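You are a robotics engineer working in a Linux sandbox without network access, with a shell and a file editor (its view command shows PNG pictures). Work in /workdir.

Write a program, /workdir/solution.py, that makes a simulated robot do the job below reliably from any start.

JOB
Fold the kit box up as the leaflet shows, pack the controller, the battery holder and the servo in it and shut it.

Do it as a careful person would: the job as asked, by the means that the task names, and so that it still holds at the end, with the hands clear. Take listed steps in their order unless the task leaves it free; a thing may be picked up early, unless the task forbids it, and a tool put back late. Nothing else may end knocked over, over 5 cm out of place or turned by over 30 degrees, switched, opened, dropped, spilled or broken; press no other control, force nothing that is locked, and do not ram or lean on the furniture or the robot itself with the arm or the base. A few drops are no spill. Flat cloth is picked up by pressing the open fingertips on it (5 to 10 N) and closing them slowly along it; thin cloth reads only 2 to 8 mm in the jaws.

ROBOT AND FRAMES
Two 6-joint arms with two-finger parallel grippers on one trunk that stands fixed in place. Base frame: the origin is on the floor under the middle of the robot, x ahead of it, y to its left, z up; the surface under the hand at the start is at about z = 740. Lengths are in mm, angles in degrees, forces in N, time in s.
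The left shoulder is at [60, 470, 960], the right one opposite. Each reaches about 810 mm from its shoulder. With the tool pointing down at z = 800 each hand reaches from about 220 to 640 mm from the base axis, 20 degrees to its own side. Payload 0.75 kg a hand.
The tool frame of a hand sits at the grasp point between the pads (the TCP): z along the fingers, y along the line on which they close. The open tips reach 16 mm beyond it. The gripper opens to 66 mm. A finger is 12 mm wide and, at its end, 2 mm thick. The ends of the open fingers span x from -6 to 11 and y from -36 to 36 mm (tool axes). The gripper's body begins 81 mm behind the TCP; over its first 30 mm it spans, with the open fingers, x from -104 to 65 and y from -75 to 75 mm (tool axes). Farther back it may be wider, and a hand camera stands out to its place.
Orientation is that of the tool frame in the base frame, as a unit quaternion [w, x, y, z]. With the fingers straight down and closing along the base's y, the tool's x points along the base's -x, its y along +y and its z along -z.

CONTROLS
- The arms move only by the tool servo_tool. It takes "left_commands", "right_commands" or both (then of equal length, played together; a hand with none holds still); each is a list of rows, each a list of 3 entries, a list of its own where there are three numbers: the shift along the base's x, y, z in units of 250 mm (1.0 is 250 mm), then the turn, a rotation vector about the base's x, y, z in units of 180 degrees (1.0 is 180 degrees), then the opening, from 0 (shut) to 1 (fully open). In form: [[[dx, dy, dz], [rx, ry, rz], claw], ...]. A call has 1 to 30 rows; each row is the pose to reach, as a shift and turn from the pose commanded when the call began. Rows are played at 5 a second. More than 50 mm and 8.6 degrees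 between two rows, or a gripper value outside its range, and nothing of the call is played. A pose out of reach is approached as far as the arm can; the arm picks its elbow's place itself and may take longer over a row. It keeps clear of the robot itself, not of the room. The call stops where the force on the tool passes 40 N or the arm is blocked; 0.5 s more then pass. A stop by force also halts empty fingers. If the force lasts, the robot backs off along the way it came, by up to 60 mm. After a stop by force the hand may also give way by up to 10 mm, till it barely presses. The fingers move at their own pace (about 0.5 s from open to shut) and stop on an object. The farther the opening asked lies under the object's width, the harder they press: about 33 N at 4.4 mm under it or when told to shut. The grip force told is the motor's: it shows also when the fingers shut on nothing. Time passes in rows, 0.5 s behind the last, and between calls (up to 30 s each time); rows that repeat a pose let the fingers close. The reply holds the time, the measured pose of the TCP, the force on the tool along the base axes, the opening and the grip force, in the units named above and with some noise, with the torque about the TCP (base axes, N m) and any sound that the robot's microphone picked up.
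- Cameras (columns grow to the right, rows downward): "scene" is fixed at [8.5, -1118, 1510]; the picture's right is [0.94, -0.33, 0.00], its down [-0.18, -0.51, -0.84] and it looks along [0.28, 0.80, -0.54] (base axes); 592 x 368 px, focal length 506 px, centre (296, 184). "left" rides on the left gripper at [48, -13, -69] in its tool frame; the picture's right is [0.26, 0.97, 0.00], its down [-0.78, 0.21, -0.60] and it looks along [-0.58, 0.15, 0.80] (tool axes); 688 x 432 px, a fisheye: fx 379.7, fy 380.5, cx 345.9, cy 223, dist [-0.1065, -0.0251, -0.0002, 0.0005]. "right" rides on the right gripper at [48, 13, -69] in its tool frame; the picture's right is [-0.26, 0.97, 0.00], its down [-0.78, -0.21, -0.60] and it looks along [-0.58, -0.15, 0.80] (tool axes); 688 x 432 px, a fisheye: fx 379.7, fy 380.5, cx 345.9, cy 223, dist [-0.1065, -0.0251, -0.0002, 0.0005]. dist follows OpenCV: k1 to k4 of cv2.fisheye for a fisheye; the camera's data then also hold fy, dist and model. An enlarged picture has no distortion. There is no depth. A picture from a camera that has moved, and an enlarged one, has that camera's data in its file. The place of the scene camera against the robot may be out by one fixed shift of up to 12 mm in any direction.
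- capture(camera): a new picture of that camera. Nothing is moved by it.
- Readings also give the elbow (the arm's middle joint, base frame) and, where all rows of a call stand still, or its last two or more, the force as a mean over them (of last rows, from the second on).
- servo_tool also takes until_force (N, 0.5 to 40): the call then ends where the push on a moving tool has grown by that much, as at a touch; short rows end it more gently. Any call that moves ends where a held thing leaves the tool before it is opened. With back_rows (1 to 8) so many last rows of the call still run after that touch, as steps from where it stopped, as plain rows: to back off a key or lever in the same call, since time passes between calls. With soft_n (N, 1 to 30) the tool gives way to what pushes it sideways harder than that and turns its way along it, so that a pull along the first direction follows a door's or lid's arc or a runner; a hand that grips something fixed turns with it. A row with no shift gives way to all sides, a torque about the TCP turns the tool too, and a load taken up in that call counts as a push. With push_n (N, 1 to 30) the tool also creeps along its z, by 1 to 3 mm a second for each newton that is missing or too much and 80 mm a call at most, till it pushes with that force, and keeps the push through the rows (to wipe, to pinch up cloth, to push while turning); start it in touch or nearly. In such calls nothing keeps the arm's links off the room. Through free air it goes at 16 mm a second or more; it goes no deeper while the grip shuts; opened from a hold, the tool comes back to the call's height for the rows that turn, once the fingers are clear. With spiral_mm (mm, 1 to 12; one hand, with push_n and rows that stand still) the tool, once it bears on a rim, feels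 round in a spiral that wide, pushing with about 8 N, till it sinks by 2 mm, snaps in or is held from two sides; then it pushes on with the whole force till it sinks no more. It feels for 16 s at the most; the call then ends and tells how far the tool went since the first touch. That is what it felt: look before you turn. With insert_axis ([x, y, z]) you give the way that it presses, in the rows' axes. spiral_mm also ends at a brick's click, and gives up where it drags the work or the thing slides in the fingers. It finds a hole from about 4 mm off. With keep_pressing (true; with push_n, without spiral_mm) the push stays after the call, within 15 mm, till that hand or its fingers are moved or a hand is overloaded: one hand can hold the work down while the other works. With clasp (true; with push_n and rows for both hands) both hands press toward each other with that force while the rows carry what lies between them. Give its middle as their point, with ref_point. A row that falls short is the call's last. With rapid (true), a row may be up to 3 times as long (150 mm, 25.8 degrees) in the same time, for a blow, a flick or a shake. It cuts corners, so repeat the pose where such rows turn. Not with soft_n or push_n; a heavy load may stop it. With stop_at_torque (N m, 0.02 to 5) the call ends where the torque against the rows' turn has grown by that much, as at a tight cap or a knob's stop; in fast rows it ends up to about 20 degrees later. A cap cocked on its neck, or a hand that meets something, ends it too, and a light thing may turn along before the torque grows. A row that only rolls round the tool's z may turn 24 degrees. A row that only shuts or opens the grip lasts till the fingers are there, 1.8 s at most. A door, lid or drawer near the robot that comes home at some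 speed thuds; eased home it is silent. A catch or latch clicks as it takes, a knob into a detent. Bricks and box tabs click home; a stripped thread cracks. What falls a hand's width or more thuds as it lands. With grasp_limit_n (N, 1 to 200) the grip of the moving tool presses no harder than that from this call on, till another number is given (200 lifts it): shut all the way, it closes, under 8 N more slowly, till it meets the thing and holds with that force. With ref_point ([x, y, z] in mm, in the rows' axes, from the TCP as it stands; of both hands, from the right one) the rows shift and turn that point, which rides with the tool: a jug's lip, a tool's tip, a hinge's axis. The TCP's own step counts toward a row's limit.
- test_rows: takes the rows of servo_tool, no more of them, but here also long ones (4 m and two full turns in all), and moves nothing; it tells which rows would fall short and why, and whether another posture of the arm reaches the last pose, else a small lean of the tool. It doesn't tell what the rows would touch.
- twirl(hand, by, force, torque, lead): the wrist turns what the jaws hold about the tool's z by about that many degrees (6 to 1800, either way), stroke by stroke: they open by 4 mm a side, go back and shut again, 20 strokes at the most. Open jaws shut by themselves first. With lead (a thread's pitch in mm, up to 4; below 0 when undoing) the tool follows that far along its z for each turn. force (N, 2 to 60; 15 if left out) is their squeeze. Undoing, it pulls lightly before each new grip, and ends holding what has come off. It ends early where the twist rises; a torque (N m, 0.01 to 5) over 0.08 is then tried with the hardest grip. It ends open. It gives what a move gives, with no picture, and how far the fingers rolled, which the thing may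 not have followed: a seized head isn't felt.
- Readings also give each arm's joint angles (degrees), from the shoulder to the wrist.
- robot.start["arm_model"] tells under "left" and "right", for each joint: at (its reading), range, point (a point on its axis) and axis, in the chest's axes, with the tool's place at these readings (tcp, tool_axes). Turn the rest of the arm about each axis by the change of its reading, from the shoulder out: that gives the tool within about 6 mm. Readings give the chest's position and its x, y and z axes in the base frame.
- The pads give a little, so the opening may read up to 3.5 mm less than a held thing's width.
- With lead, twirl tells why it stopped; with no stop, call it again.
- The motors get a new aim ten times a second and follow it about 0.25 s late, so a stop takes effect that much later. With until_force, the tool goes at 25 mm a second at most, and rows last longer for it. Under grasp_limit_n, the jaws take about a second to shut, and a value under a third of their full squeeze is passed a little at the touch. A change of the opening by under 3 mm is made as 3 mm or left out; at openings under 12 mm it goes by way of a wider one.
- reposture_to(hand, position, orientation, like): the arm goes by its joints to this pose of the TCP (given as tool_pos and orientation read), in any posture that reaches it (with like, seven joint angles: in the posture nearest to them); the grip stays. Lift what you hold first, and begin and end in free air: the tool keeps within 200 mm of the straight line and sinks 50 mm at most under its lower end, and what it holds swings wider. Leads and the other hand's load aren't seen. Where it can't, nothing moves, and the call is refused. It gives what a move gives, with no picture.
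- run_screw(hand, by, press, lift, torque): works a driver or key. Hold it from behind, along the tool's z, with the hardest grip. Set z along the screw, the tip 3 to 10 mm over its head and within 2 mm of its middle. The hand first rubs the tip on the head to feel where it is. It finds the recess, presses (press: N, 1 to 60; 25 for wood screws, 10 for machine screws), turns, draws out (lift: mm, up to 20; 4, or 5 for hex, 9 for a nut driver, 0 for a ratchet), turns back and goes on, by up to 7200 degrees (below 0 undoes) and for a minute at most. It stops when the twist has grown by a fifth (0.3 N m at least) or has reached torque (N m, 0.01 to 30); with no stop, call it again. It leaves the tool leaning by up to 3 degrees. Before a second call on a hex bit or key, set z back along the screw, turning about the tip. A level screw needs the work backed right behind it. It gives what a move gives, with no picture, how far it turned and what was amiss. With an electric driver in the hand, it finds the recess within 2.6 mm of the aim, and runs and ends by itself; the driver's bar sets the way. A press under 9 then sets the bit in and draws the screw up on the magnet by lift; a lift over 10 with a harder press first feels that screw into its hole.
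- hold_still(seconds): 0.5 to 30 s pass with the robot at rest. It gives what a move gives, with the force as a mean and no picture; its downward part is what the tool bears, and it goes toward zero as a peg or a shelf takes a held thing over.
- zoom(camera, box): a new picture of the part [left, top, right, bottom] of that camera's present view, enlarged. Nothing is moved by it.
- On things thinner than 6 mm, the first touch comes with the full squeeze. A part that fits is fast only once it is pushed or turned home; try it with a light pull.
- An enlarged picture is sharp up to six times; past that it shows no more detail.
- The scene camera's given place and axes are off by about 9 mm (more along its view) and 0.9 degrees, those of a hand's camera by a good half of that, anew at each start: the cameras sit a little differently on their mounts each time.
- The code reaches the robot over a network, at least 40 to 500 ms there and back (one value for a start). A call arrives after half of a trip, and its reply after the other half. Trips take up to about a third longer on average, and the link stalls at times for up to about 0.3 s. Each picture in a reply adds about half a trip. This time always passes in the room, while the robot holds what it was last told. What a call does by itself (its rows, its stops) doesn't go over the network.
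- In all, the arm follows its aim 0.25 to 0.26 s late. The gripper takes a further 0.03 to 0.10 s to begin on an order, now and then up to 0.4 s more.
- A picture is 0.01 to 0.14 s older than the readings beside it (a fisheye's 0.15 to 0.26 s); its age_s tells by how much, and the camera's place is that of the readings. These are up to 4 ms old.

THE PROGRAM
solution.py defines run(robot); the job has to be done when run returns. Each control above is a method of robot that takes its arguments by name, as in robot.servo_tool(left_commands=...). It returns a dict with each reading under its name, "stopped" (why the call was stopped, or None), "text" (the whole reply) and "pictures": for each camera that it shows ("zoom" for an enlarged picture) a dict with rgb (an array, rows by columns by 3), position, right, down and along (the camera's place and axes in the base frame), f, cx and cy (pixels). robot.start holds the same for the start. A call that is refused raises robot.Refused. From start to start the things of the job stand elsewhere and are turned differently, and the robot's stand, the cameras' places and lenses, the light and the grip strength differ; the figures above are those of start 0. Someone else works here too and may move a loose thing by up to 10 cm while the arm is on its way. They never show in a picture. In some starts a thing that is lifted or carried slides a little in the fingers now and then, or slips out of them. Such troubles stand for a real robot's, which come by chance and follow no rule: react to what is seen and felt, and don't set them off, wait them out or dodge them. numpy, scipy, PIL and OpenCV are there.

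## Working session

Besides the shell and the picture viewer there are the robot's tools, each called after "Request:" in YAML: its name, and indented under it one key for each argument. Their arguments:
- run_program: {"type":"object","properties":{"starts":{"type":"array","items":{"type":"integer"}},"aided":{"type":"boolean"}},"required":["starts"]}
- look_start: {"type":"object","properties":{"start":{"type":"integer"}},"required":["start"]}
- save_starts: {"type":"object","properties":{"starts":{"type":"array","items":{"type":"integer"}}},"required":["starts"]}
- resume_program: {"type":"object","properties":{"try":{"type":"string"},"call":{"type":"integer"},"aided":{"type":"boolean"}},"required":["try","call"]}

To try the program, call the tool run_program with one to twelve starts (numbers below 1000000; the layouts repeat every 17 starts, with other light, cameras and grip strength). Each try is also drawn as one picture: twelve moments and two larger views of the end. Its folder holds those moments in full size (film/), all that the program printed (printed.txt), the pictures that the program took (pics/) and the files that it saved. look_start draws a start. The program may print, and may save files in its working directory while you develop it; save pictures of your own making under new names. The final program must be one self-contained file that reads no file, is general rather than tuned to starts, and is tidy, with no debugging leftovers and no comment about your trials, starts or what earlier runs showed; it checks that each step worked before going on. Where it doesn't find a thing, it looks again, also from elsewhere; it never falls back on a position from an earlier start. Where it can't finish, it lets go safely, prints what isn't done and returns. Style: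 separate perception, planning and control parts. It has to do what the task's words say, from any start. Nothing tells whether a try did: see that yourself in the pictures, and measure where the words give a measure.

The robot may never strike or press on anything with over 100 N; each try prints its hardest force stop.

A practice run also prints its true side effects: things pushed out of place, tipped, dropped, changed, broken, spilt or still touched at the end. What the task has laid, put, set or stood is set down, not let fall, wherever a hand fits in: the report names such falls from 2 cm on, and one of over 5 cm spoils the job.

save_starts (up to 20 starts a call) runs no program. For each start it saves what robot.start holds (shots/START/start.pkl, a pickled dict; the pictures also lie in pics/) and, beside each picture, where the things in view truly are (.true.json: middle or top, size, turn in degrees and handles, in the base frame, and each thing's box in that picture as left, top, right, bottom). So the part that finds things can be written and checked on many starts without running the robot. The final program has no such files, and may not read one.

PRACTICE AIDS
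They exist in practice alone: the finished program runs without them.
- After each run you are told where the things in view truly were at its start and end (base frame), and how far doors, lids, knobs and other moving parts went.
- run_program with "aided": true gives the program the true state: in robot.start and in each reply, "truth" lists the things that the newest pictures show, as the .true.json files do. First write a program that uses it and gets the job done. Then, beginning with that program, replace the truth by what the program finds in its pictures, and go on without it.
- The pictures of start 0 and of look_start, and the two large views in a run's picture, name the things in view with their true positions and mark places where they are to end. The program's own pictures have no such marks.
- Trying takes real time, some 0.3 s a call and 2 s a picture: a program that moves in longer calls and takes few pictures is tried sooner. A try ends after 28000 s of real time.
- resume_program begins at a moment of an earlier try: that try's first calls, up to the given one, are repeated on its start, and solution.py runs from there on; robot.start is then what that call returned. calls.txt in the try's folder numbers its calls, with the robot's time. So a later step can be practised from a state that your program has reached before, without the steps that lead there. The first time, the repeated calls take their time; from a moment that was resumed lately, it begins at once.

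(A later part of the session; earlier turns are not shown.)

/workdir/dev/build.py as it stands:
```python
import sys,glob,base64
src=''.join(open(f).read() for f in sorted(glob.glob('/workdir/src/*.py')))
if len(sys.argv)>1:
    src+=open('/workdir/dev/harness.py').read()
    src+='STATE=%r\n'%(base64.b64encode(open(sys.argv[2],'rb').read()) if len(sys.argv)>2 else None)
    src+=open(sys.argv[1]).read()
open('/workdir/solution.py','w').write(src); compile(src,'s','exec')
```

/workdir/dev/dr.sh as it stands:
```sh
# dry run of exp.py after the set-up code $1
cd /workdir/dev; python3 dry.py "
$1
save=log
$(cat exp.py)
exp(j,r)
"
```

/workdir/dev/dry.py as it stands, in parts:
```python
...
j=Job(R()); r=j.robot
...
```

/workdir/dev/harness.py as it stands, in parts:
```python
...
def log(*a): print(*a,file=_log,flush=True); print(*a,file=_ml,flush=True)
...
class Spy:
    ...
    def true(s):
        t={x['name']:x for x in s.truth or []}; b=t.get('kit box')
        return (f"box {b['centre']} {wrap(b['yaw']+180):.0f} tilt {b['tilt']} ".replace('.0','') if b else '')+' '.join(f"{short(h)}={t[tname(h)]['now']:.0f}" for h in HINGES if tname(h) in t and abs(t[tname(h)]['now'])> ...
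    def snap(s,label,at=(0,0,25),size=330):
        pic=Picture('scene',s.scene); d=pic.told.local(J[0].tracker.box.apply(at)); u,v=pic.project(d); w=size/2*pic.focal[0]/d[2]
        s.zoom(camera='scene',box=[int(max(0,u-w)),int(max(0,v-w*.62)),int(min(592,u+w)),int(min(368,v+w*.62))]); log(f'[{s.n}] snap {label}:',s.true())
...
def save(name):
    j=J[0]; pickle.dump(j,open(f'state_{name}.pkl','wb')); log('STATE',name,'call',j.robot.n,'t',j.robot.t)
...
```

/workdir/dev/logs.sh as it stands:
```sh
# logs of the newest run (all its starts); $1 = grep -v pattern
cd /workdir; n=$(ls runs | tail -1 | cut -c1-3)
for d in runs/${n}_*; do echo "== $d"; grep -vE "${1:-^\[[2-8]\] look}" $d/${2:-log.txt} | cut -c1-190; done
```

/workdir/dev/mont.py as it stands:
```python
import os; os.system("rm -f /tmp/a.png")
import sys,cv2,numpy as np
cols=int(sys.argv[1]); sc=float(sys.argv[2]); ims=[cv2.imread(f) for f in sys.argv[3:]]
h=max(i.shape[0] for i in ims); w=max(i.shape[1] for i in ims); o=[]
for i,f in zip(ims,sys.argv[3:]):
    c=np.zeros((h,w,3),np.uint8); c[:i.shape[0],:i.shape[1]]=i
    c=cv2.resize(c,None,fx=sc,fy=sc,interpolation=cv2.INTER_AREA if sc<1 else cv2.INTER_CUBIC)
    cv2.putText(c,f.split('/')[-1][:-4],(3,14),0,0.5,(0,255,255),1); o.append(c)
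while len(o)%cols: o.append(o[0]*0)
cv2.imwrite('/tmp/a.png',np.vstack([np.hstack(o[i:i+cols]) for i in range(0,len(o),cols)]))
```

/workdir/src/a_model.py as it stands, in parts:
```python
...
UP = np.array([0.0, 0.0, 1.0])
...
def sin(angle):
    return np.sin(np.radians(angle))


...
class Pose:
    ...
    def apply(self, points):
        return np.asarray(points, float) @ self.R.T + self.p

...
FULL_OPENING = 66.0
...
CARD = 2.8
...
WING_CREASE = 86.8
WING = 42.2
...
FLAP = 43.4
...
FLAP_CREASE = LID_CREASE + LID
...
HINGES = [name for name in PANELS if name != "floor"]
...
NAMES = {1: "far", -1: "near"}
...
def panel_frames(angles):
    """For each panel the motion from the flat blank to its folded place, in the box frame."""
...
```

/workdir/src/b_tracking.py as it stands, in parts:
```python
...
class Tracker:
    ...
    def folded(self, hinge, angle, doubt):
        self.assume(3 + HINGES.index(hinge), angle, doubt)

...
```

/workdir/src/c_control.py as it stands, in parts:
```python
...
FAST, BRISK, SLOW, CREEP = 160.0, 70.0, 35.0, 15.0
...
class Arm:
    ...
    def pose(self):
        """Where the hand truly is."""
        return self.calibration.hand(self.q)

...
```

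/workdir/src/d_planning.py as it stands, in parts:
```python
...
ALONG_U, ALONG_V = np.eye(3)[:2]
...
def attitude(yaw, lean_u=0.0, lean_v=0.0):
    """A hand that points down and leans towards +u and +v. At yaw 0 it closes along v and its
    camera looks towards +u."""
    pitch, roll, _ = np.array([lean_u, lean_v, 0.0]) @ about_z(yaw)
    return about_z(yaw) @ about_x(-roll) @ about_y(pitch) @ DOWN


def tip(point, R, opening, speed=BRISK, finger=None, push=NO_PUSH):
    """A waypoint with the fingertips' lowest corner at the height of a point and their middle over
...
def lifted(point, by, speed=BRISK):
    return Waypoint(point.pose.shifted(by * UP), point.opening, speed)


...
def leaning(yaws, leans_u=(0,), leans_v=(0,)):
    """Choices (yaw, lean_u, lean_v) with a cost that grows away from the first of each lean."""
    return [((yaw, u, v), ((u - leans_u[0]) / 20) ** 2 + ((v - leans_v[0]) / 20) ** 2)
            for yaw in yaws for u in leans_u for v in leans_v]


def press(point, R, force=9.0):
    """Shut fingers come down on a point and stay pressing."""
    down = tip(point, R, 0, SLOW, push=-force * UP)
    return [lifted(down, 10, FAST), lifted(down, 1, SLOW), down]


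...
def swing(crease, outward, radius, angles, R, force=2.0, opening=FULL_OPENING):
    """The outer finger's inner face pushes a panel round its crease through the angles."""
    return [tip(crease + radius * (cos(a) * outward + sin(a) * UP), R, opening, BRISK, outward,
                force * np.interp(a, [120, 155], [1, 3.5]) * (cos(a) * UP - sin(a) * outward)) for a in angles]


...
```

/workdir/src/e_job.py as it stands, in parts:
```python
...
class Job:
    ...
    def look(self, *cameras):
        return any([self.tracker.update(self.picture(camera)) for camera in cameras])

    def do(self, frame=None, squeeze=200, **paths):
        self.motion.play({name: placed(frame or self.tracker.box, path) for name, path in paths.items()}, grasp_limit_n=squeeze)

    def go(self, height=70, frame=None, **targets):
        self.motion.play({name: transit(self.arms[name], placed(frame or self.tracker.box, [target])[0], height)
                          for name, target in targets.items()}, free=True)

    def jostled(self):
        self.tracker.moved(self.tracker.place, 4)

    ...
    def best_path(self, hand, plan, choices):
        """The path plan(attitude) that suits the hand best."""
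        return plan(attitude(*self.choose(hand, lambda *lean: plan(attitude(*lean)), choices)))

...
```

```bash
cd /workdir && sh dev/logs.sh 'cam' moves.txt; cd dev; python3 mont.py 3 0.8 $(ls ../runs/044_start14/c*.jpg)
```

```text
== runs/044_start14
  94 t226 l~ [ 0 83 63] e [ 0.3  0.1 -6.5] F [ 3 -4  0] w36.0 0N
[95] look l FAIL 52 0.60 [400.3 -56.9  -4.1] T403,-60,-4 
  96 t230 l  [ 2 81 41] e [ 2.4 -2.  13.7] F [-3  1 15] w8.6 32N
  97 t232 l  [ -7 200  42] e [ 2.1 -9.8 12.5] F [  9 -13  -1] w8.6 32N
  98 t234 l  [ 0 84 74] e [0.  1.2 1.4] F [-1  3 -8] w49.7 0N
[99] look l FAIL 46 0.61 [400.  70.  -4.] T404,56,-5 
(0, 0, 0)
  100 t238 l~ [  8 157  86] e [ 0.  -0.4  5.5] F [-14   8   1] w65.6 0N
battery holder [427.7 237.8  59.8]
  102 t242 l  [ 17 170   7] e [0.8 0.5 0.6] F [0 1 7] w39.5 18N
  103 t245 l~ [-35  26  72] e [-0.4 -0.8  0.5] F [-12  15  -1] w39.5 19N
  105 t249 l  [-37  29  79] e [-1.9  2.4 -0.7] F [-2  2 -8] w48.5 0N
[106] look l FAIL 63 0.57 [400.  70.  -4.] T403,58,-5 
[('controller', [630.0, 164.0, 750.0], 20.0), ('battery holder', [368.0, 99.0, 753.0], 176.0), ('servo', [321.0, 323.0, 750.0], 115.0)]
(0, 0, 0)
  107 t252 l~ [-109  247   81] e [0.3 1.2 0.1] F [11 -8 -3] w66.0 0N
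servo [322.  328.7  25.6]
  109 t257 l  [-97 253   6] e [-0.7 -0.1 -0.5] F [-1  0  4] w39.2 19N
  110 t260 l~ [41 28 69] e [-0.9  1.1 -1.6] F [-18  17   0] w39.2 18N
  112 t264 l  [42 27 76] e [-0.3  0.1 -1.9] F [-3  4 -8] w48.2 0N
[113] look l ok 75 0.85 [400.1  65.3  -4. ] T403,58,-5 
[('controller', [630.0, 164.0, 750.0], 20.0), ('battery holder', [368.0, 99.0, 753.0], 176.0), ('servo', [440.0, 90.0, 753.0], 85.0)]
(0, -35, 7)
  114 t267 l~ [159 104  68] e [ 0.9 -0.9  3.8] F [ 4 -6  4] w65.6 0N
controller [615.9 168.2  19.8]
  116 t270 l  [210 116  15] e [ 2.1 -1.5  3.2] F [ 3 -2  2] w49.4 19N
  117 t274 l~ [  1 -44  79] e [ 0.9 -3.1 -0.9] F [ 10 -15  -7] w49.4 19N
  119 t277 l  [ -1 -40  86] e [-0.8  1.  -1.5] F [-1  4 -8] w58.4 0N
[120] look l ok 122 0.87 [399.8  63.2  -3.7] T403,58,-5 
[('controller', [409.0, 16.0, 753.0], -4.0), ('battery holder', [368.0, 99.0, 753.0], 176.0), ('servo', [440.0, 90.0, 753.0], 85.0)]
STATE packed call 120 t 277.0
  121 t280 l~ [ 2 82 67] e [ 2.  -0.9 -1.1] F [ 4 -6  3] w36.4 0N
[122] look l FAIL 43 0.57 [399.8  63.2  -3.7] T403,58,-5 
  123 t283 l  [ 1 83 33] e [ 1.  -0.2  7. ] F [ 2 -4 16] w8.5 32N
  124 t285 l  [ -1 190  33] e [ 0.8 -5.1  5.4] F [ 13 -11  -4] w8.5 32N
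  125 t287 l  [-2 84 70] e [-2.   1.2 -1. ] F [-3  2 -9] w49.7 0N
[126] look l ok 45 0.65 [406.  171.1  -3.6] T410,166,-5 
STATE lid call 126 t 287.2
```

View /tmp/a.png

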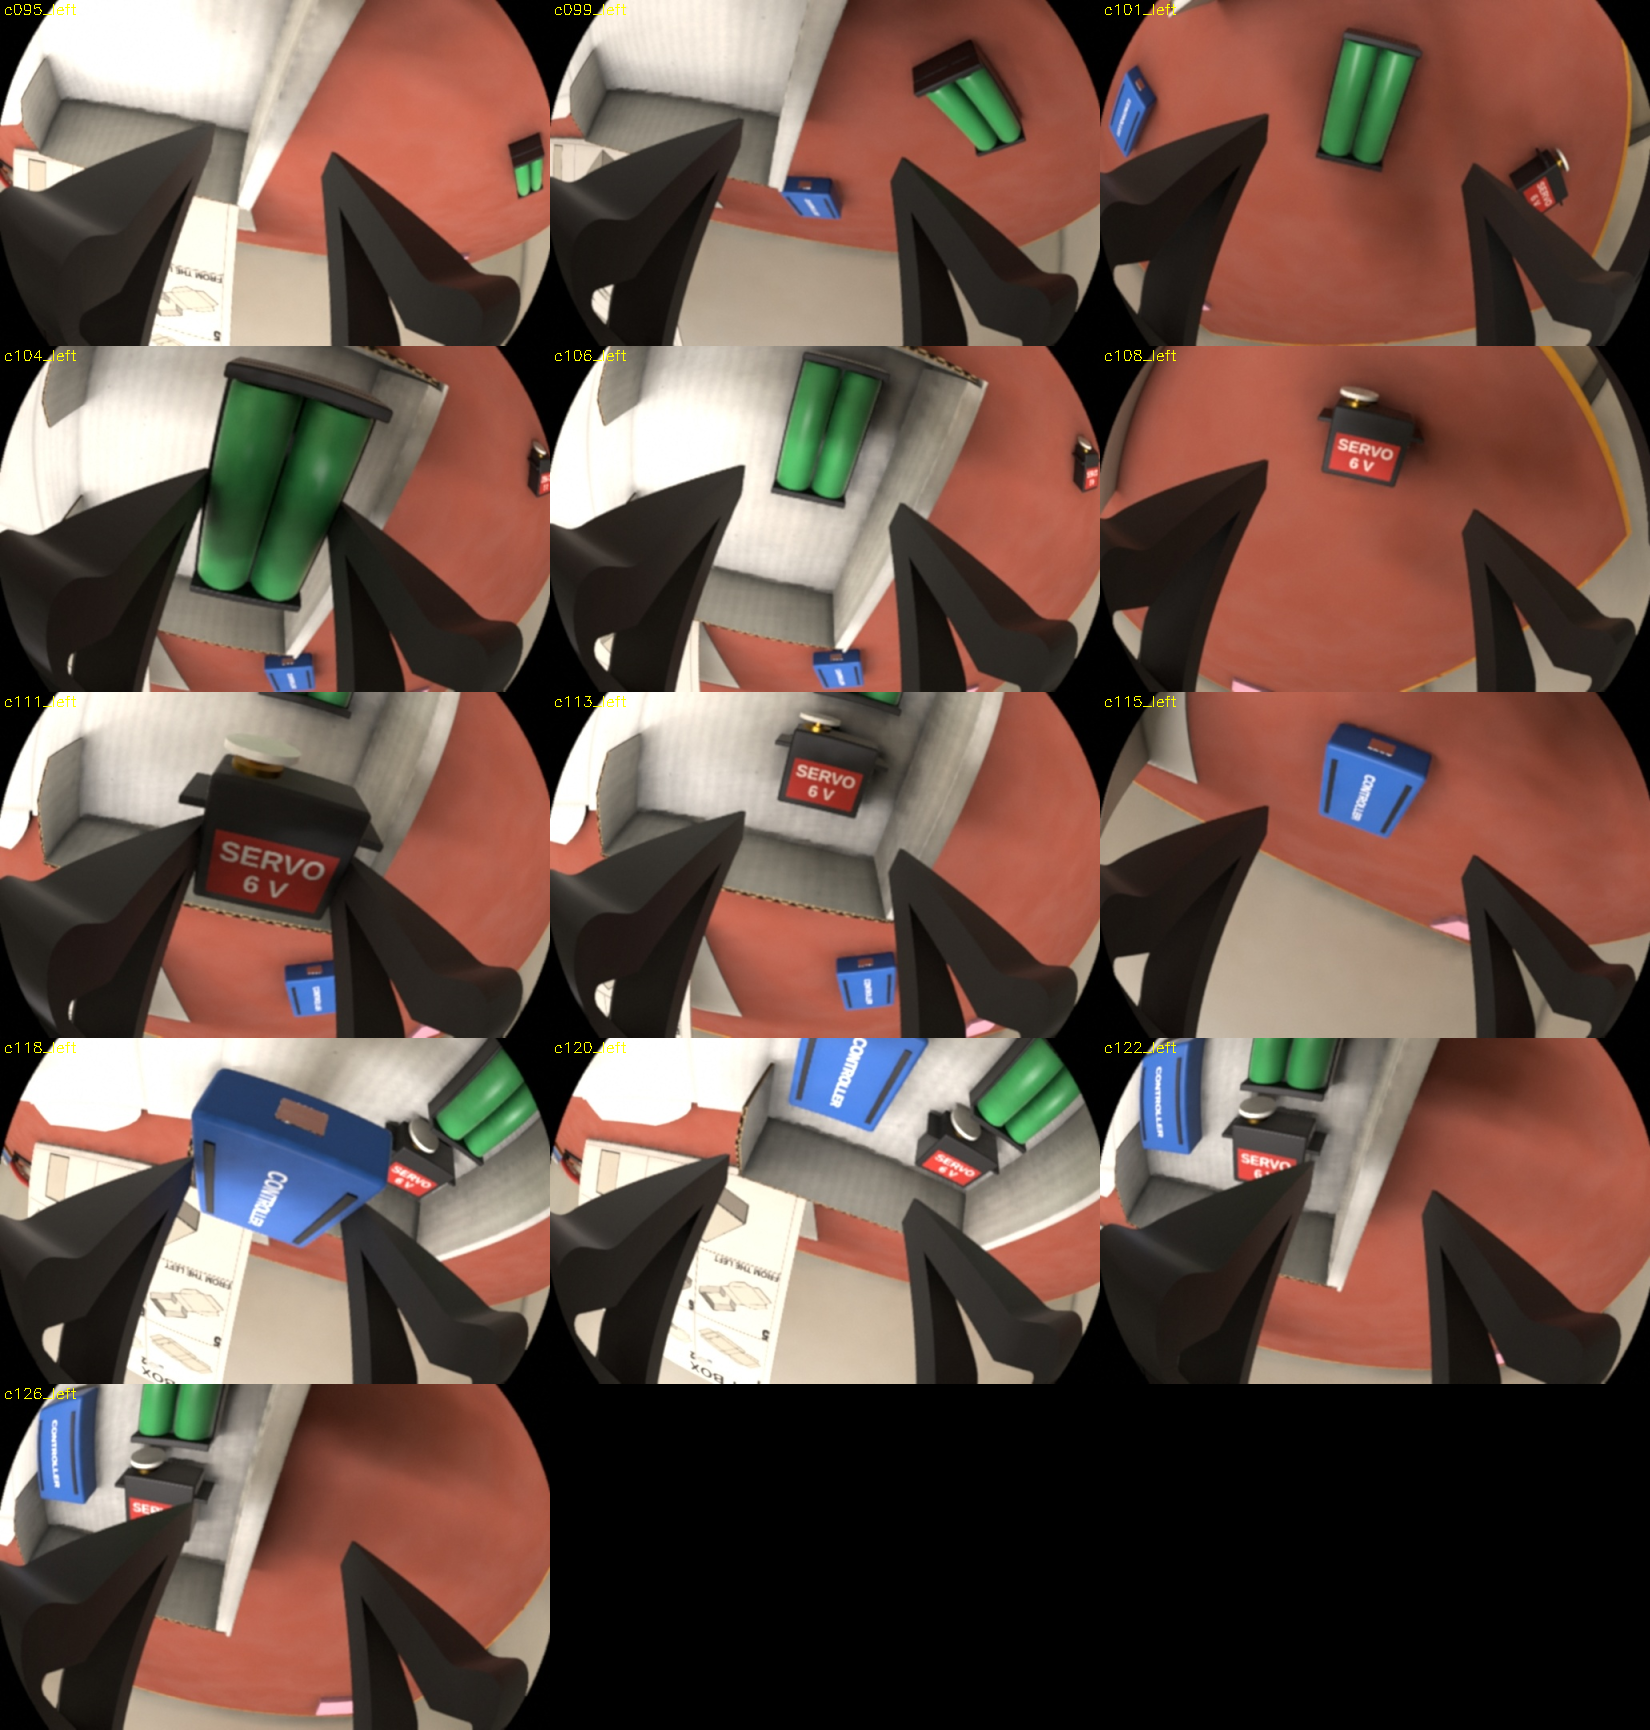

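```bash
cd /workdir
cp dev/exp.py dev/exp_pack.py; cat > dev/exp.py <<'E'
def lid_point(j,u,v,z=CARD/2): return panel_frames(j.tracker.angles)['lid'].apply([u,v,z])
def fold2(crease,outward,length,first,top,R):
    low=(length-8)*sin(first)-5
    beside=[tip(crease+(length+7)*outward+h*UP,R,FULL_OPENING,finger=outward) for h in (low+35,low)]
    return beside+swing(crease,outward,length-9,np.linspace(first,top,int((top-first)/16)+1),R)
def exp(j,r):
    RL=attitude(75,-10,28)
    stop=tip(lid_point(j,0,-220,CARD),RL,0,SLOW)
    j.go(80,left=lifted(stop,40)._replace(opening=66),right=tip((0,-330,80),attitude(90,0,-20),66)); j.look('left','right')
    j.do(left=[lifted(stop,10),stop])
    for s in (-1,1):
        c=lid_point(j,s*WING_CREASE,-260)
        path=j.best_path('right',partial(fold2,c,s*ALONG_U,WING,-10,75),leaning((90,-90),(15*s,10*s),(-10,-20,-30)))
        j.go(right=path[0]); j.do(right=path); log(r.true()); r.snap('start',(0,-240,20))
        j.do(right=[path[-2],lifted(path[-3],25)]); j.tracker.folded(NAMES[s]+' wing',25,10); j.jostled(); j.look('right')
    save('started')
    c=lid_point(j,0,-FLAP_CREASE)
    path=j.best_path('right',partial(fold2,c,-ALONG_V,FLAP,-6,20),leaning((0,180),(0,),(-25,)))
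    j.go(right=path[0]); j.do(right=path[:3])
    R=path[0].pose.R
    j.do(left=press((0,-220,CARD),RL,12)[1:]); log(r.true()); save('under')
    c=np.array([0,-FLAP_CREASE,2])
    j.do(right=swing(c,-ALONG_V,34,np.linspace(35,100,5),R,opening=40)); r.snap('flap',(0,-240,20))
    back=swing(c,-ALONG_V,34,np.linspace(80,40,3),R,0,40)
    j.do(right=back+[lifted(back[-1],30)._replace(opening=66)]); j.tracker.folded('flap',50,15); j.tracker.folded('back',0,1); j.tracker.folded('lid',0,1); j.jostled(); j.look('right'); save('flap')
E
sh dev/dr.sh "at((406,171,-4),**TRAY,back=8,lid=-2); j.go(left=tip((0,83,70),attitude(0),50),right=tip((-20,-380,90),attitude(-80),66))"
```

```text
3s <module>:2 | l 448 | r 548
6s exp:12 | l 516 | r 410
8s exp:13 | l 514
      chose [ 90 -10 -10]
10s exp:17 | r 407 HANDS 19
13s exp:17 | r 424 PLAT 20 HANDS 10
15s exp:18 | r 419 HANDS 10
      chose [-90  10 -30]
18s exp:17 | r 527 HANDS 3
21s exp:17 | r 527 HANDS 34
23s exp:18 | r 508 HANDS 40
      chose [  0   0 -25]
25s exp:22 | r 490 HANDS 40
27s exp:22 | r 405 HANDS 39
29s exp:24 | l 516 HANDS 36
31s exp:26 | r 424 HANDS 24
32s exp:28 | r 416 HANDS 34
```

```bash
cd /workdir && sed -i 's/leaning((90,-90),(15\*s,10\*s),(-10,-20,-30))/leaning((-80,),(15*s,10*s),(-25,-32))/' dev/exp.py; sed -i 's/right=tip((0,-330,80),attitude(90,0,-20),66)/right=tip((0,-280,80),attitude(-80,0,-25),66)/' dev/exp.py; sh dev/dr.sh "at((406,171,-4),**TRAY,back=8,lid=-2); j.go(left=tip((0,83,70),attitude(0),50),right=tip((-20,-380,90),attitude(-80),66))"; python3 dev/build.py dev/exp.py runs/044_start14/state_lid.pkl
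```

```text
3s <module>:2 | l 448 | r 548
6s exp:12 | l 516 | r 423 HANDS 18
8s exp:13 | l 514 HANDS 32
      chose [-80 -10 -32]
10s exp:17 | r 399 q5=9 HANDS 22
13s exp:17 | r 360 q5=8 PLAT 16 HANDS 17
14s exp:18 | r 355 q5=12 HANDS 19
      chose [-80  10 -32]
17s exp:17 | r 522 q5=21 HANDS 14
20s exp:17 | r 522
21s exp:18 | r 502
      chose [  0   0 -25]
24s exp:22 | r 485 HANDS 41
26s exp:22 | r 405 HANDS 39
27s exp:24 | l 516 HANDS 36
29s exp:26 | r 424 HANDS 24
31s exp:28 | r 416 HANDS 34
```

```bash
cd /workdir && sed -i 's/(-25,-32))/(-20,-12,-30))/; s/lid_point(j,0,-220,CARD)/lid_point(j,0,-190,CARD)/; s/WING_CREASE,-260/WING_CREASE,-265/; s/tip((0,-280,80)/tip((0,-300,80)/; s/press((0,-220,CARD),RL,12)\[1:\]/press((0,-190,CARD),RL,14)[1:]/' dev/exp.py; sh dev/dr.sh "at((406,171,-4),**TRAY,back=8,lid=-2); j.go(left=tip((0,83,70),attitude(0),50),right=tip((-20,-380,90),attitude(-80),66))"; python3 dev/build.py dev/exp.py runs/044_start14/state_lid.pkl
```

```text
3s <module>:2 | l 448 | r 548
6s exp:12 | l 494 | r 410
8s exp:13 | l 492
      chose [-80 -10 -12]
10s exp:17 | r 407 q6=151 HANDS 43
13s exp:17 | r 414 q6=153 HANDS 27
14s exp:18 | r 409 HANDS 35
      chose [-80  10 -30]
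17s exp:17 | r 524 HANDS 33
20s exp:17 | r 523
21s exp:18 | r 504
      chose [  0   0 -25]
24s exp:22 | r 486
26s exp:22 | r 405
27s exp:24 | l 493
29s exp:26 | r 424
31s exp:28 | r 416
```

Request:
resume_program:
  try: "044_start14"
  call: 126
  aided: true

```text
start 14: the program ran to its end; ended at 318 s after 21 calls; force stops 0; side effects: kit box lid is still touched; picture: runs/045_start14/film.png
truly, at the start (base frame, mm): kit box middle [388.0, -5.0, 741.0], turned 162.0 degrees; controller middle [630.0, 164.0, 750.0], turned 20.0 degrees; kit box inside top [388.0, -7.0, 743.0], turned 162.0 degrees; battery holder middle [434.0, 233.0, 750.0], turned -120.0 degrees; servo middle [321.0, 323.0, 750.0], turned 115.0 degrees; kit box back wall middle [354.0, -112.0, 741.0], turned to -0.0 degrees (shut 90.0, open 0.0); kit box right side middle [277.0, 31.0, 741.0], turned to 0.0 degrees (shut 90.0, open 0.0); kit box right back ear middle [243.0, -76.0, 741.0], turned to 0.0 degrees (shut 90.0, open 0.0); kit box front wall middle [422.0, 102.0, 741.0], turned to -0.0 degrees (shut 90.0, open 0.0); kit box left side middle [500.0, -41.0, 741.0], turned to 0.0 degrees (shut 90.0, open 0.0); kit box left back ear middle [466.0, -147.0, 741.0], turned to 0.0 degrees (shut 90.0, open 0.0); kit box right front ear middle [311.0, 138.0, 741.0], turned to -0.0 degrees (shut 90.0, open 0.0); kit box wall top middle [431.0, 130.0, 741.0], turned to -0.0 degrees (shut 90.0, open 0.0); kit box lid middle [321.0, -214.0, 741.0], turned to 0.0 degrees (shut 90.0, open 0.0); kit box inner wall middle [440.0, 157.0, 741.0], turned to -0.0 degrees (shut 90.0, open 0.0); kit box left front ear middle [534.0, 67.0, 741.0], turned to -0.0 degrees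 (shut 90.0, open 0.0)
truly, at the end (base frame, mm): kit box middle [411.0, 165.0, 741.0], turned -179.0 degrees; controller middle [420.0, 123.0, 753.0], turned 2.0 degrees; kit box inside top [411.0, 163.0, 743.0], turned -179.0 degrees; battery holder middle [372.0, 202.0, 753.0], turned -179.0 degrees; servo middle [444.0, 200.0, 753.0], turned 90.0 degrees; kit box lid middle [413.0, -54.0, 741.0], turned to 0.0 degrees (shut 90.0, open 0.0); kit box back wall middle [412.0, 53.0, 741.0], turned to -0.0 degrees (shut 90.0, open 0.0); kit box lid flap middle [414.0, -157.0, 742.0], turned to 0.4 degrees (shut 90.0, open 0.0); kit box right back ear middle [349.0, 81.0, 767.0], turned to 89.6 degrees (shut 90.0, open 0.0); kit box right lid wing middle [306.0, -59.0, 742.0], turned to 0.1 degrees (shut 90.0, open 0.0); kit box left back ear middle [475.0, 82.0, 767.0], turned to 90.4 degrees (shut 90.0, open 0.0); kit box left lid wing middle [520.0, -57.0, 742.0], turned to 0.2 degrees (shut 90.0, open 0.0); kit box right side middle [319.0, 164.0, 767.0], turned to 90.2 degrees (shut 90.0, open 0.0); kit box left side middle [502.0, 166.0, 767.0], turned to 89.9 degrees (shut 90.0, open 0.0); kit box inner wall middle [410.0, 245.0, 767.0], turned to 88.8 degrees (shut 90.0, open 0.0); kit box wall top middle [410.0, 248.0, 793.0], turned to 90.3 degrees (shut 90.0, open 0.0)
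truly, parts that move: kit box back wall turns from 90 (shut) to 0 (open) degrees: -0 at the start, -0 to 8.7 on the way, -0 at the end; kit box right side turns from 90 (shut) to 0 (open) degrees: 0 at the start, 0 to 90.2 on the way, 90.2 at the end; kit box right back ear turns from 90 (shut) to 0 (open) degrees: 0 at the start, 0 to 89.7 on the way, 89.6 at the end; kit box front wall turns from 90 (shut) to 0 (open) degrees: -0 at the start, -0 to 89.9 on the way, 89.4 at the end; kit box left side turns from 90 (shut) to 0 (open) degrees: 0 at the start, 0 to 89.9 on the way, 89.9 at the end; kit box left back ear turns from 90 (shut) to 0 (open) degrees: 0 at the start, 0 to 90.5 on the way, 90.4 at the end; kit box right front ear turns from 90 (shut) to 0 (open) degrees: -0 at the start, -0 to 89.6 on the way, 89.6 at the end; kit box wall top turns from 90 (shut) to 0 (open) degrees: -0 at the start, -0 to 91.6 on the way, 90.3 at the end
```

```bash
cd /workdir && sh dev/logs.sh 'cam' moves.txt; cd dev; python3 mont.py 3 0.8 $(ls ../runs/045_start14/c*.jpg)
```

```text
== runs/045_start14
  127 t291 l~ [  -2 -186   56] e [-2.1  3.2 -1.2] F [-7  8  4] w65.8 0N
  127 t291 r~ [   1 -298   85] e [1.3 1.6 0.4] F [-6 -5  5] w65.8 0N
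[128] look l ok 80 0.81 [405.9 171.5  -3.9] T410,166,-5 
[129] look r ok 84 0.99 [405.6 170.4  -3.9] T410,166,-5 
  130 t293 l  [  -1 -190   20] e [-1.  -0.4  2.7] F [-11  13   5] w0.0 25N
  131 t296 r~ [-106 -259   53] e [-2.2 -0.6 -1.9] F [1 2 6] w65.8 0N
  132 t298 r  [ -70 -261   52] e [ -6.4  -3.2 -10.1] F [-14 -16  -2] w66.0 1N
box [411, 165, 741] 1 tilt 0 top=90 inner=89 back=6 lid=11 fs=90 fbe=90 ns=90 nbe=90 nw=14
[133] snap start: box [412, 165, 741] 1 tilt 0 top=90 inner=89 back=6 lid=11 fs=90 fbe=90 ns=90 nbe=90 nw=14
  134 t300 r  [ -80 -258   75] e [ 0.   0.  -2.6] F [ 8 14 -7] w65.8 0N
[135] look r ok 76 0.93 [406.2 170.9   1.5] T412,165,1 nw=14?/-0
  136 t303 r~ [ 100 -270   46] e [-3.5 -0.8 -5.9] F [-23 -10   4] w65.8 0N
  137 t306 r  [  63 -267   60] e [-0.3  2.2  0.1] F [20 10 -7] w65.8 0N
box [411, 165, 741] 1 tilt 0 inner=89 back=6 lid=-3 fs=90 fbe=90 ns=90 nbe=90
[138] snap start: box [411, 165, 741] 1 tilt 0 inner=89 back=6 lid=-3 fs=90 fbe=90 ns=90 nbe=90
  139 t308 r  [  81 -267   82] e [1.5 2.  7.7] F [-10  -5  -5] w65.8 0N
[140] look r ok 74 0.85 [407.8 170.4   0.8] T411,165,1 fw=29/0 nw=2/-0
STATE started call 140 t 307.8
  141 t311 r~ [  -2 -319   59] e [-2.3  0.7 -7.3] F [7 3 1] w65.8 0N
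  142 t313 r  [   1 -302   42] e [1.3 2.  5.2] F [-13  -8   3] w65.8 0N
  143 t314 l  [  -5 -189    4] e [-5.   0.7 -1.9] F [-8  9 21] w0.0 25N
box [411, 165, 741] 1 tilt 0 top=90 inner=89 fs=90 fbe=90 ns=90 nbe=90
STATE under call 143 t 314.3
  144 t316 r  [   0 -274   48] e [-0.3  3.1  3.2] F [-14 -11   2] w39.7 0N
[145] snap flap: box [411, 165, 741] 1 tilt 0 top=90 inner=89 fs=90 fbe=90 ns=90 nbe=90
  146 t318 r  [   4 -307   66] e [4.4 1.7 2.8] F [10  9 -7] w65.6 0N
[147] look r FAIL 29 0.22 [407.8 170.4   0.8] T411,165,1 flap=50?/0 fw=29/0
STATE flap call 147 t 317.9
```

View /tmp/a.png

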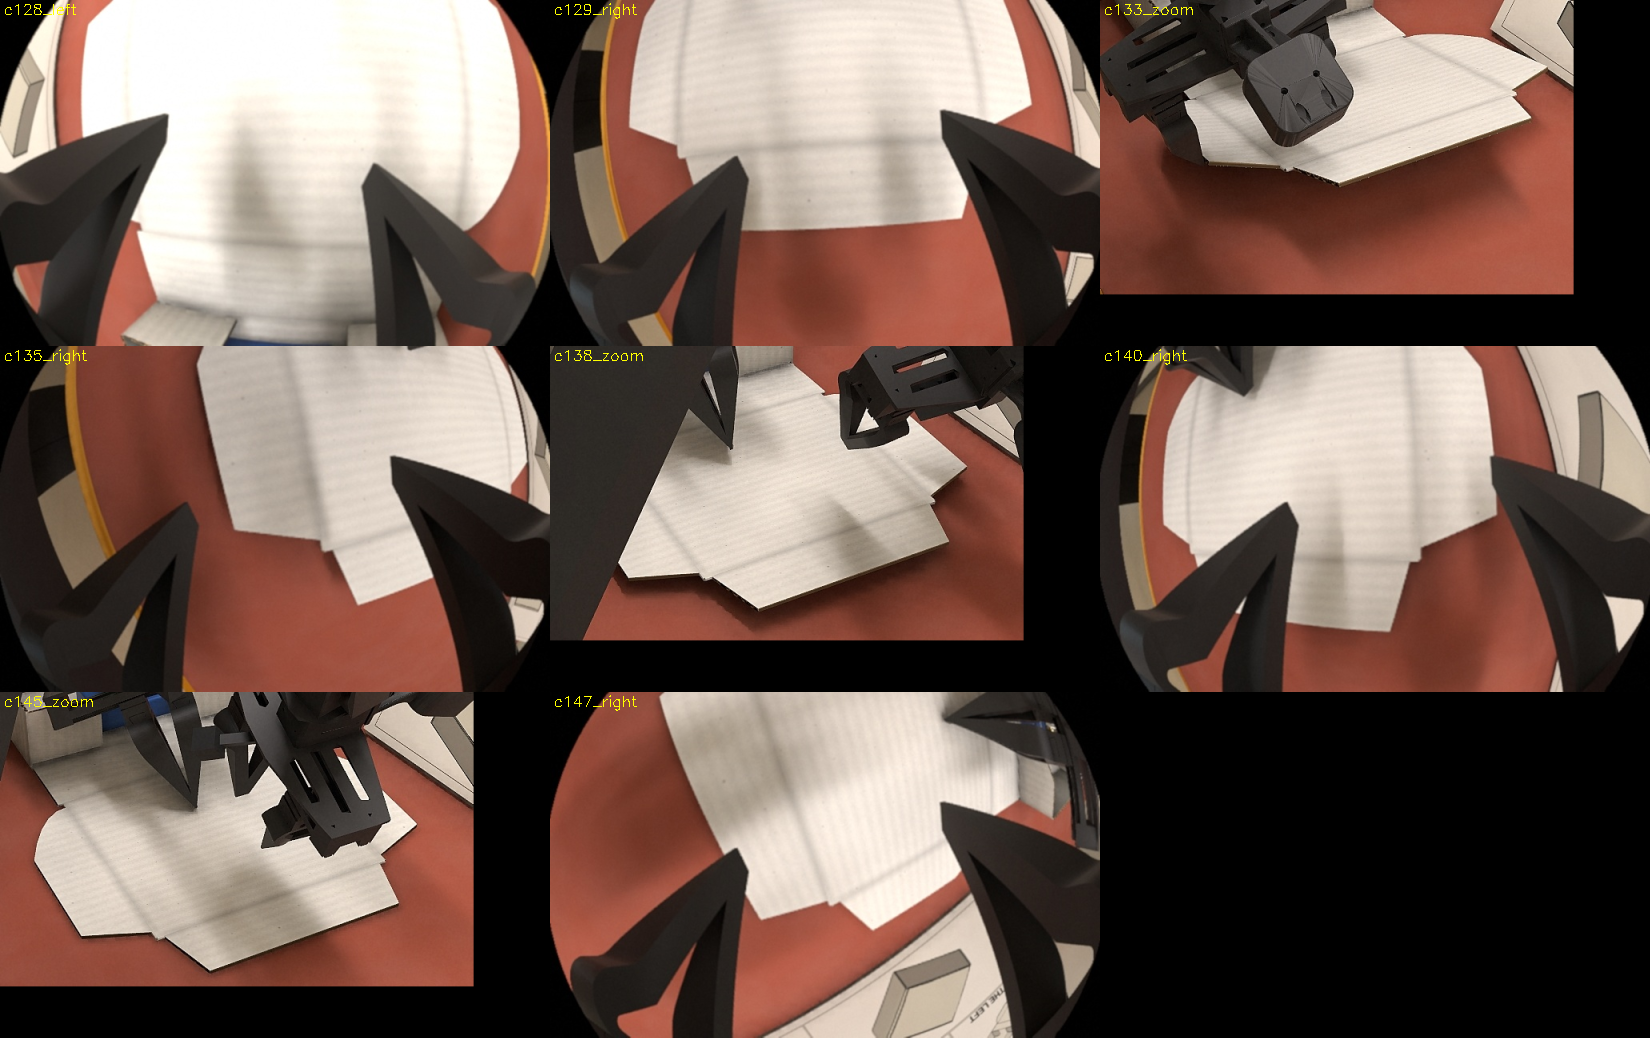

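```bash
cd /workdir && cat > dev/exp.py <<'E'
def lid_point(j,u,v,z=CARD/2): return panel_frames(j.tracker.angles)['lid'].apply([u,v,z])
def edge_in(edge,outward,R,press=4):
    y=R[:,1]*np.sign(R[:,1]@outward)
    slope=np.tan(np.arcsin(-y[2])+np.radians(5.5))
    z=max(2,edge[2]-20)
    def at(off,z): return tip(edge*[1,1,0]+off*outward+z*UP,R,FULL_OPENING,SLOW,outward)
    return [at(8,z+45),at(3,z)._replace(speed=BRISK),at(-(edge[2]-z)*slope-press,z)]
def loosen(j):
    A=j.tracker.angles
    j.tracker.folded('back',5,3); j.tracker.folded('lid',-2,2); j.jostled()
def exp(j,r):
    RL=attitude(75,-10,28)
    hold=press((0,-215,CARD),RL,13)
    c=np.array([0,-FLAP_CREASE,2]); R=attitude(0,0,-25)
    p=edge_in(lid_point(j,0,-344),-ALONG_V,R)
    j.go(80,left=lifted(hold[0],35),right=p[0]); loosen(j); j.look('right')
    p=edge_in(lid_point(j,0,-344),-ALONG_V,R)
    j.do(right=p); r.snap('in',(0,-240,20))
    j.do(left=[lifted(hold[2],10,BRISK),hold[2]],right=[w._replace(speed=SLOW) for w in swing(c,-ALONG_V,32,(25,40,55),R)]); r.snap('pressed',(0,-240,20))
    j.do(right=swing(c,-ALONG_V,34,(70,85,100),R,opening=50)); r.snap('flap',(0,-240,20))
    back=swing(c,-ALONG_V,34,np.linspace(80,40,3),R,0)
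    j.do(right=back+[lifted(back[-1],50)]); j.do(left=[lifted(hold[0],35)]); j.tracker.folded('flap',50,15); loosen(j); j.look('right'); log(r.true()); save('flap')
E
python3 dev/build.py dev/exp.py runs/044_start14/state_lid.pkl
```

```text
(no output)
```

Request:
resume_program:
  try: "044_start14"
  call: 126
  aided: true

```text
start 14: the program ran to its end; ended at 301 s after 11 calls; force stops 0; side effects: none; picture: runs/046_start14/film.png
truly, at the start (base frame, mm): kit box middle [388.0, -5.0, 741.0], turned 162.0 degrees; controller middle [630.0, 164.0, 750.0], turned 20.0 degrees; kit box inside top [388.0, -7.0, 743.0], turned 162.0 degrees; battery holder middle [434.0, 233.0, 750.0], turned -120.0 degrees; servo middle [321.0, 323.0, 750.0], turned 115.0 degrees; kit box back wall middle [354.0, -112.0, 741.0], turned to -0.0 degrees (shut 90.0, open 0.0); kit box right side middle [277.0, 31.0, 741.0], turned to 0.0 degrees (shut 90.0, open 0.0); kit box right back ear middle [243.0, -76.0, 741.0], turned to 0.0 degrees (shut 90.0, open 0.0); kit box front wall middle [422.0, 102.0, 741.0], turned to -0.0 degrees (shut 90.0, open 0.0); kit box left side middle [500.0, -41.0, 741.0], turned to 0.0 degrees (shut 90.0, open 0.0); kit box left back ear middle [466.0, -147.0, 741.0], turned to 0.0 degrees (shut 90.0, open 0.0); kit box right front ear middle [311.0, 138.0, 741.0], turned to -0.0 degrees (shut 90.0, open 0.0); kit box wall top middle [431.0, 130.0, 741.0], turned to -0.0 degrees (shut 90.0, open 0.0); kit box lid middle [321.0, -214.0, 741.0], turned to 0.0 degrees (shut 90.0, open 0.0); kit box inner wall middle [440.0, 157.0, 741.0], turned to -0.0 degrees (shut 90.0, open 0.0); kit box left front ear middle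 [534.0, 67.0, 741.0], turned to -0.0 degrees (shut 90.0, open 0.0)
truly, at the end (base frame, mm): kit box middle [411.0, 171.0, 741.0], turned 175.0 degrees; controller middle [417.0, 128.0, 753.0], turned -4.0 degrees; kit box inside top [411.0, 169.0, 743.0], turned 175.0 degrees; battery holder middle [376.0, 212.0, 753.0], turned 176.0 degrees; servo middle [448.0, 203.0, 753.0], turned 85.0 degrees; kit box lid middle [393.0, -47.0, 745.0], turned to -0.8 degrees (shut 90.0, open 0.0); kit box lid flap middle [384.0, -143.0, 762.0], turned to 45.4 degrees (shut 90.0, open 0.0); kit box back wall middle [402.0, 59.0, 742.0], turned to 2.0 degrees (shut 90.0, open 0.0); kit box right lid wing middle [286.0, -42.0, 745.0], turned to 0.3 degrees (shut 90.0, open 0.0); kit box left lid wing middle [499.0, -60.0, 745.0], turned to 0.2 degrees (shut 90.0, open 0.0); kit box right back ear middle [342.0, 93.0, 767.0], turned to 89.6 degrees (shut 90.0, open 0.0); kit box left back ear middle [467.0, 83.0, 767.0], turned to 90.4 degrees (shut 90.0, open 0.0); kit box right side middle [320.0, 179.0, 767.0], turned to 90.2 degrees (shut 90.0, open 0.0); kit box left side middle [503.0, 163.0, 767.0], turned to 89.9 degrees (shut 90.0, open 0.0); kit box inner wall middle [418.0, 250.0, 767.0], turned to 88.8 degrees (shut 90.0, open 0.0); kit box wall top middle [418.0, 254.0, 793.0], turned to 90.3 degrees (shut 90.0, open 0.0)
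truly, parts that move: kit box back wall turns from 90 (shut) to 0 (open) degrees: -0 at the start, -0 to 8.8 on the way, 2 at the end; kit box right side turns from 90 (shut) to 0 (open) degrees: 0 at the start, 0 to 90.2 on the way, 90.2 at the end; kit box right back ear turns from 90 (shut) to 0 (open) degrees: 0 at the start, 0 to 89.6 on the way, 89.6 at the end; kit box front wall turns from 90 (shut) to 0 (open) degrees: -0 at the start, -0 to 89.4 on the way, 89.4 at the end; kit box left side turns from 90 (shut) to 0 (open) degrees: 0 at the start, 0 to 89.9 on the way, 89.9 at the end; kit box left back ear turns from 90 (shut) to 0 (open) degrees: 0 at the start, 0 to 90.4 on the way, 90.4 at the end; kit box right front ear turns from 90 (shut) to 0 (open) degrees: -0 at the start, -0 to 89.6 on the way, 89.6 at the end; kit box wall top turns from 90 (shut) to 0 (open) degrees: -0 at the start, -0 to 90.4 on the way, 90.3 at the end
```

```bash
cd /workdir && sh dev/logs.sh 'cam' moves.txt; cd dev; python3 mont.py 3 0.7 $(ls ../runs/046_start14/c*.jpg)
```

```text
== runs/046_start14
  127 t291 l~ [  -3 -212   52] e [-2.9  2.6  1.6] F [-3  4  4] w0.0 23N
  127 t291 r~ [  -1 -319   69] e [-1.1  1.9 -1.8] F [3 2 6] w65.8 0N
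[128] look r ok 108 0.92 [404.5 169.1  -3.8] T410,166,-5 back=8/8
  129 t294 r  [   0 -298   24] e [-0.4 -1.3 -0.8] F [-11 -12   5] w65.8 1N
[130] snap in: box [411, 168, 741] -4 tilt 0 top=90 inner=89 back=9 lid=-2 fs=90 fbe=90 ns=90 nbe=90
  131 t296 l  [  -2 -213    4] e [-1.8  1.9 -1.3] F [ 1  0 20] w0.0 23N
  131 t296 r  [   1 -288   42] e [ 0.7  1.5 -0.8] F [ -4  -4 -10] w66.0 1N
[132] snap pressed: box [411, 171, 741] -5 tilt 0 top=90 inner=89 flap=57 fs=90 fbe=90 ns=90 nbe=90
  133 t297 r  [   1 -273   47] e [ 0.9 -0.7 -0.4] F [-12 -15   4] w50.4 1N
[134] snap flap: box [411, 171, 741] -5 tilt 0 top=90 inner=89 flap=94 fs=90 fbe=90 ns=90 nbe=90
  135 t300 r  [   0 -295   87] e [ 0.5  1.7 -1.8] F [-2 -2 -9] w66.0 0N
  136 t301 l  [  -1 -212   49] e [-1.4  2.7 -1.6] F [-3  3 -7] w0.0 23N
[137] look r ok 93 0.89 [405.1 173.4  -4.2] T411,171,-5 back=3/2 flap=45/45
box [411, 171, 741] -5 tilt 0 top=90 inner=89 back=2 flap=45 fs=90 fbe=90 ns=90 nbe=90
STATE flap call 137 t 301.1
```

View /tmp/a.png

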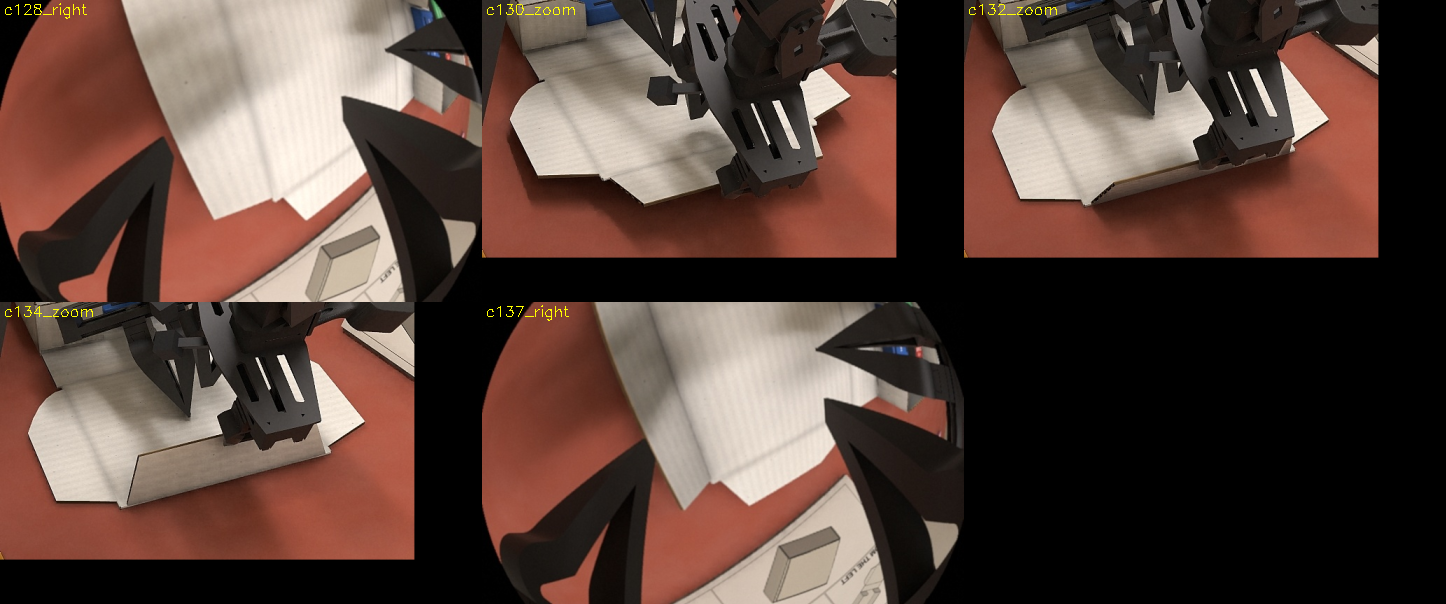

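```bash
cd /workdir && python3 - <<'E'
s=open('dev/exp.py').read()
s=s[:s.index('def exp')]
open('dev/lidlib.py','w').write(s)
s+='''
def pt(panel,p,**a): return panel_frames({**dict.fromkeys(HINGES,0),**a})[panel].apply(p)
def wing(j,r,s,top,hold_s):
    RL=attitude(75,-10,28)
    hold=press((0,-200,CARD),RL,13)
    c=np.array([s*WING_CREASE,-262,2]); out=s*ALONG_U; R=attitude(-80,15*s,-30 if s>0 else -12)
    p=edge_in(lid_point(j,s*129,-262),out,R)
    j.go(80,left=tip(lid_point(j,0,-200,12),RL,0),right=p[0]); j.look('right')
    p=edge_in(lid_point(j,s*129,-262),out,R)
    j.do(right=p); log(r.true())
    j.do(left=[lifted(hold[2],10,BRISK),hold[2]],right=[w._replace(speed=SLOW) for w in swing(c,out,31,(25,40,55),R)]); r.snap('pressed',(0,-240,20))
    j.do(right=swing(c,out,34,np.linspace(70,top,7),R)); 
    if hold_s: r.hold_still(seconds=hold_s)
    r.snap('wing',(0,-240,20))
    back=swing(c,out,34,np.linspace(top-25,top*.5,4),R,0)
    j.do(right=back+[lifted(back[-1],60)]); j.do(left=[lifted(hold[0],35)]); j.tracker.folded(NAMES[s]+' wing',top*.5,25); loosen(j); j.tracker.folded('lid',8,6); j.look('right'); log(r.true()); save(NAMES[s])
def exp(j,r):
    RL=attitude(75,-10,28); R=attitude(0,0,-25)
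    hold=press((0,-120,CARD),RL,9)
    def at(lid,rad,dz=0): return tip(pt('flap',(0,-FLAP_CREASE-rad,0),lid=lid,flap=42)+dz*UP,R,40,BRISK,-ALONG_V)
    p=[tip((0,-345,z),R,40,BRISK,-ALONG_V) for z in (60,5)]+[at(a,8) for a in np.r_[np.linspace(0,55,6),40,25,10]]
    j.go(40,left=hold[0],right=p[0]); j.do(left=hold); j.do(right=p[:-3]); r.snap('lid',(0,-200,60),400); j.do(right=p[-3:]+[tip((0,-350,50),R,66,BRISK,-ALONG_V),tip((0,-350,110),R,66,BRISK,-ALONG_V)]); log(r.true())
    loosen(j); j.tracker.folded('lid',15,6); j.look('right'); save('tilted')
    j.go(120,right=tip((-100,-262,100),attitude(-80,-15,-12),66))
    wing(j,r,-1,160,8)
    wing(j,r,1,160,8)
'''
open('dev/exp.py','w').write(s)
E
sh dev/dr.sh "at((405,173,-4),**TRAY,back=2,flap=45); j.go(left=tip((0,-212,50),attitude(75,-10,28),50),right=tip((0,-295,90),attitude(0,0,-25),66))"; python3 dev/build.py dev/exp.py runs/046_start14/state_flap.pkl
```

```text
4s <module>:2 | l 508 | r 544 HANDS 34
6s exp:35 | l 484 q5=23 BOX near side 20 | r 405
7s exp:35 | l 442 q5=23 BOX near side 13
13s exp:35 | r 488
17s exp:35 | r 477
20s exp:37 | r 410 q6=157
23s wing:21 | l 494 q5=25 | r 401 q6=160 HANDS 33
25s wing:23 | r 403 q6=164 PLAT 17 HANDS 24
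27s wing:24 | l 498 | r 401 q6=161 HANDS 23
29s wing:25 | r 424 q6=156 BOX flap 6 HANDS 6
32s wing:29 | r 421 q6=155 BOX flap 17 HANDS 11
33s wing:29 | l 498 HANDS 26
36s wing:21 | l 500 | r 541 HANDS 6
38s wing:23 | r 540
40s wing:24 | l 498 | r 520
42s wing:25 | r 506 BOX flap 10
44s wing:29 | r 505 BOX flap 20
46s wing:29 | l 498
```

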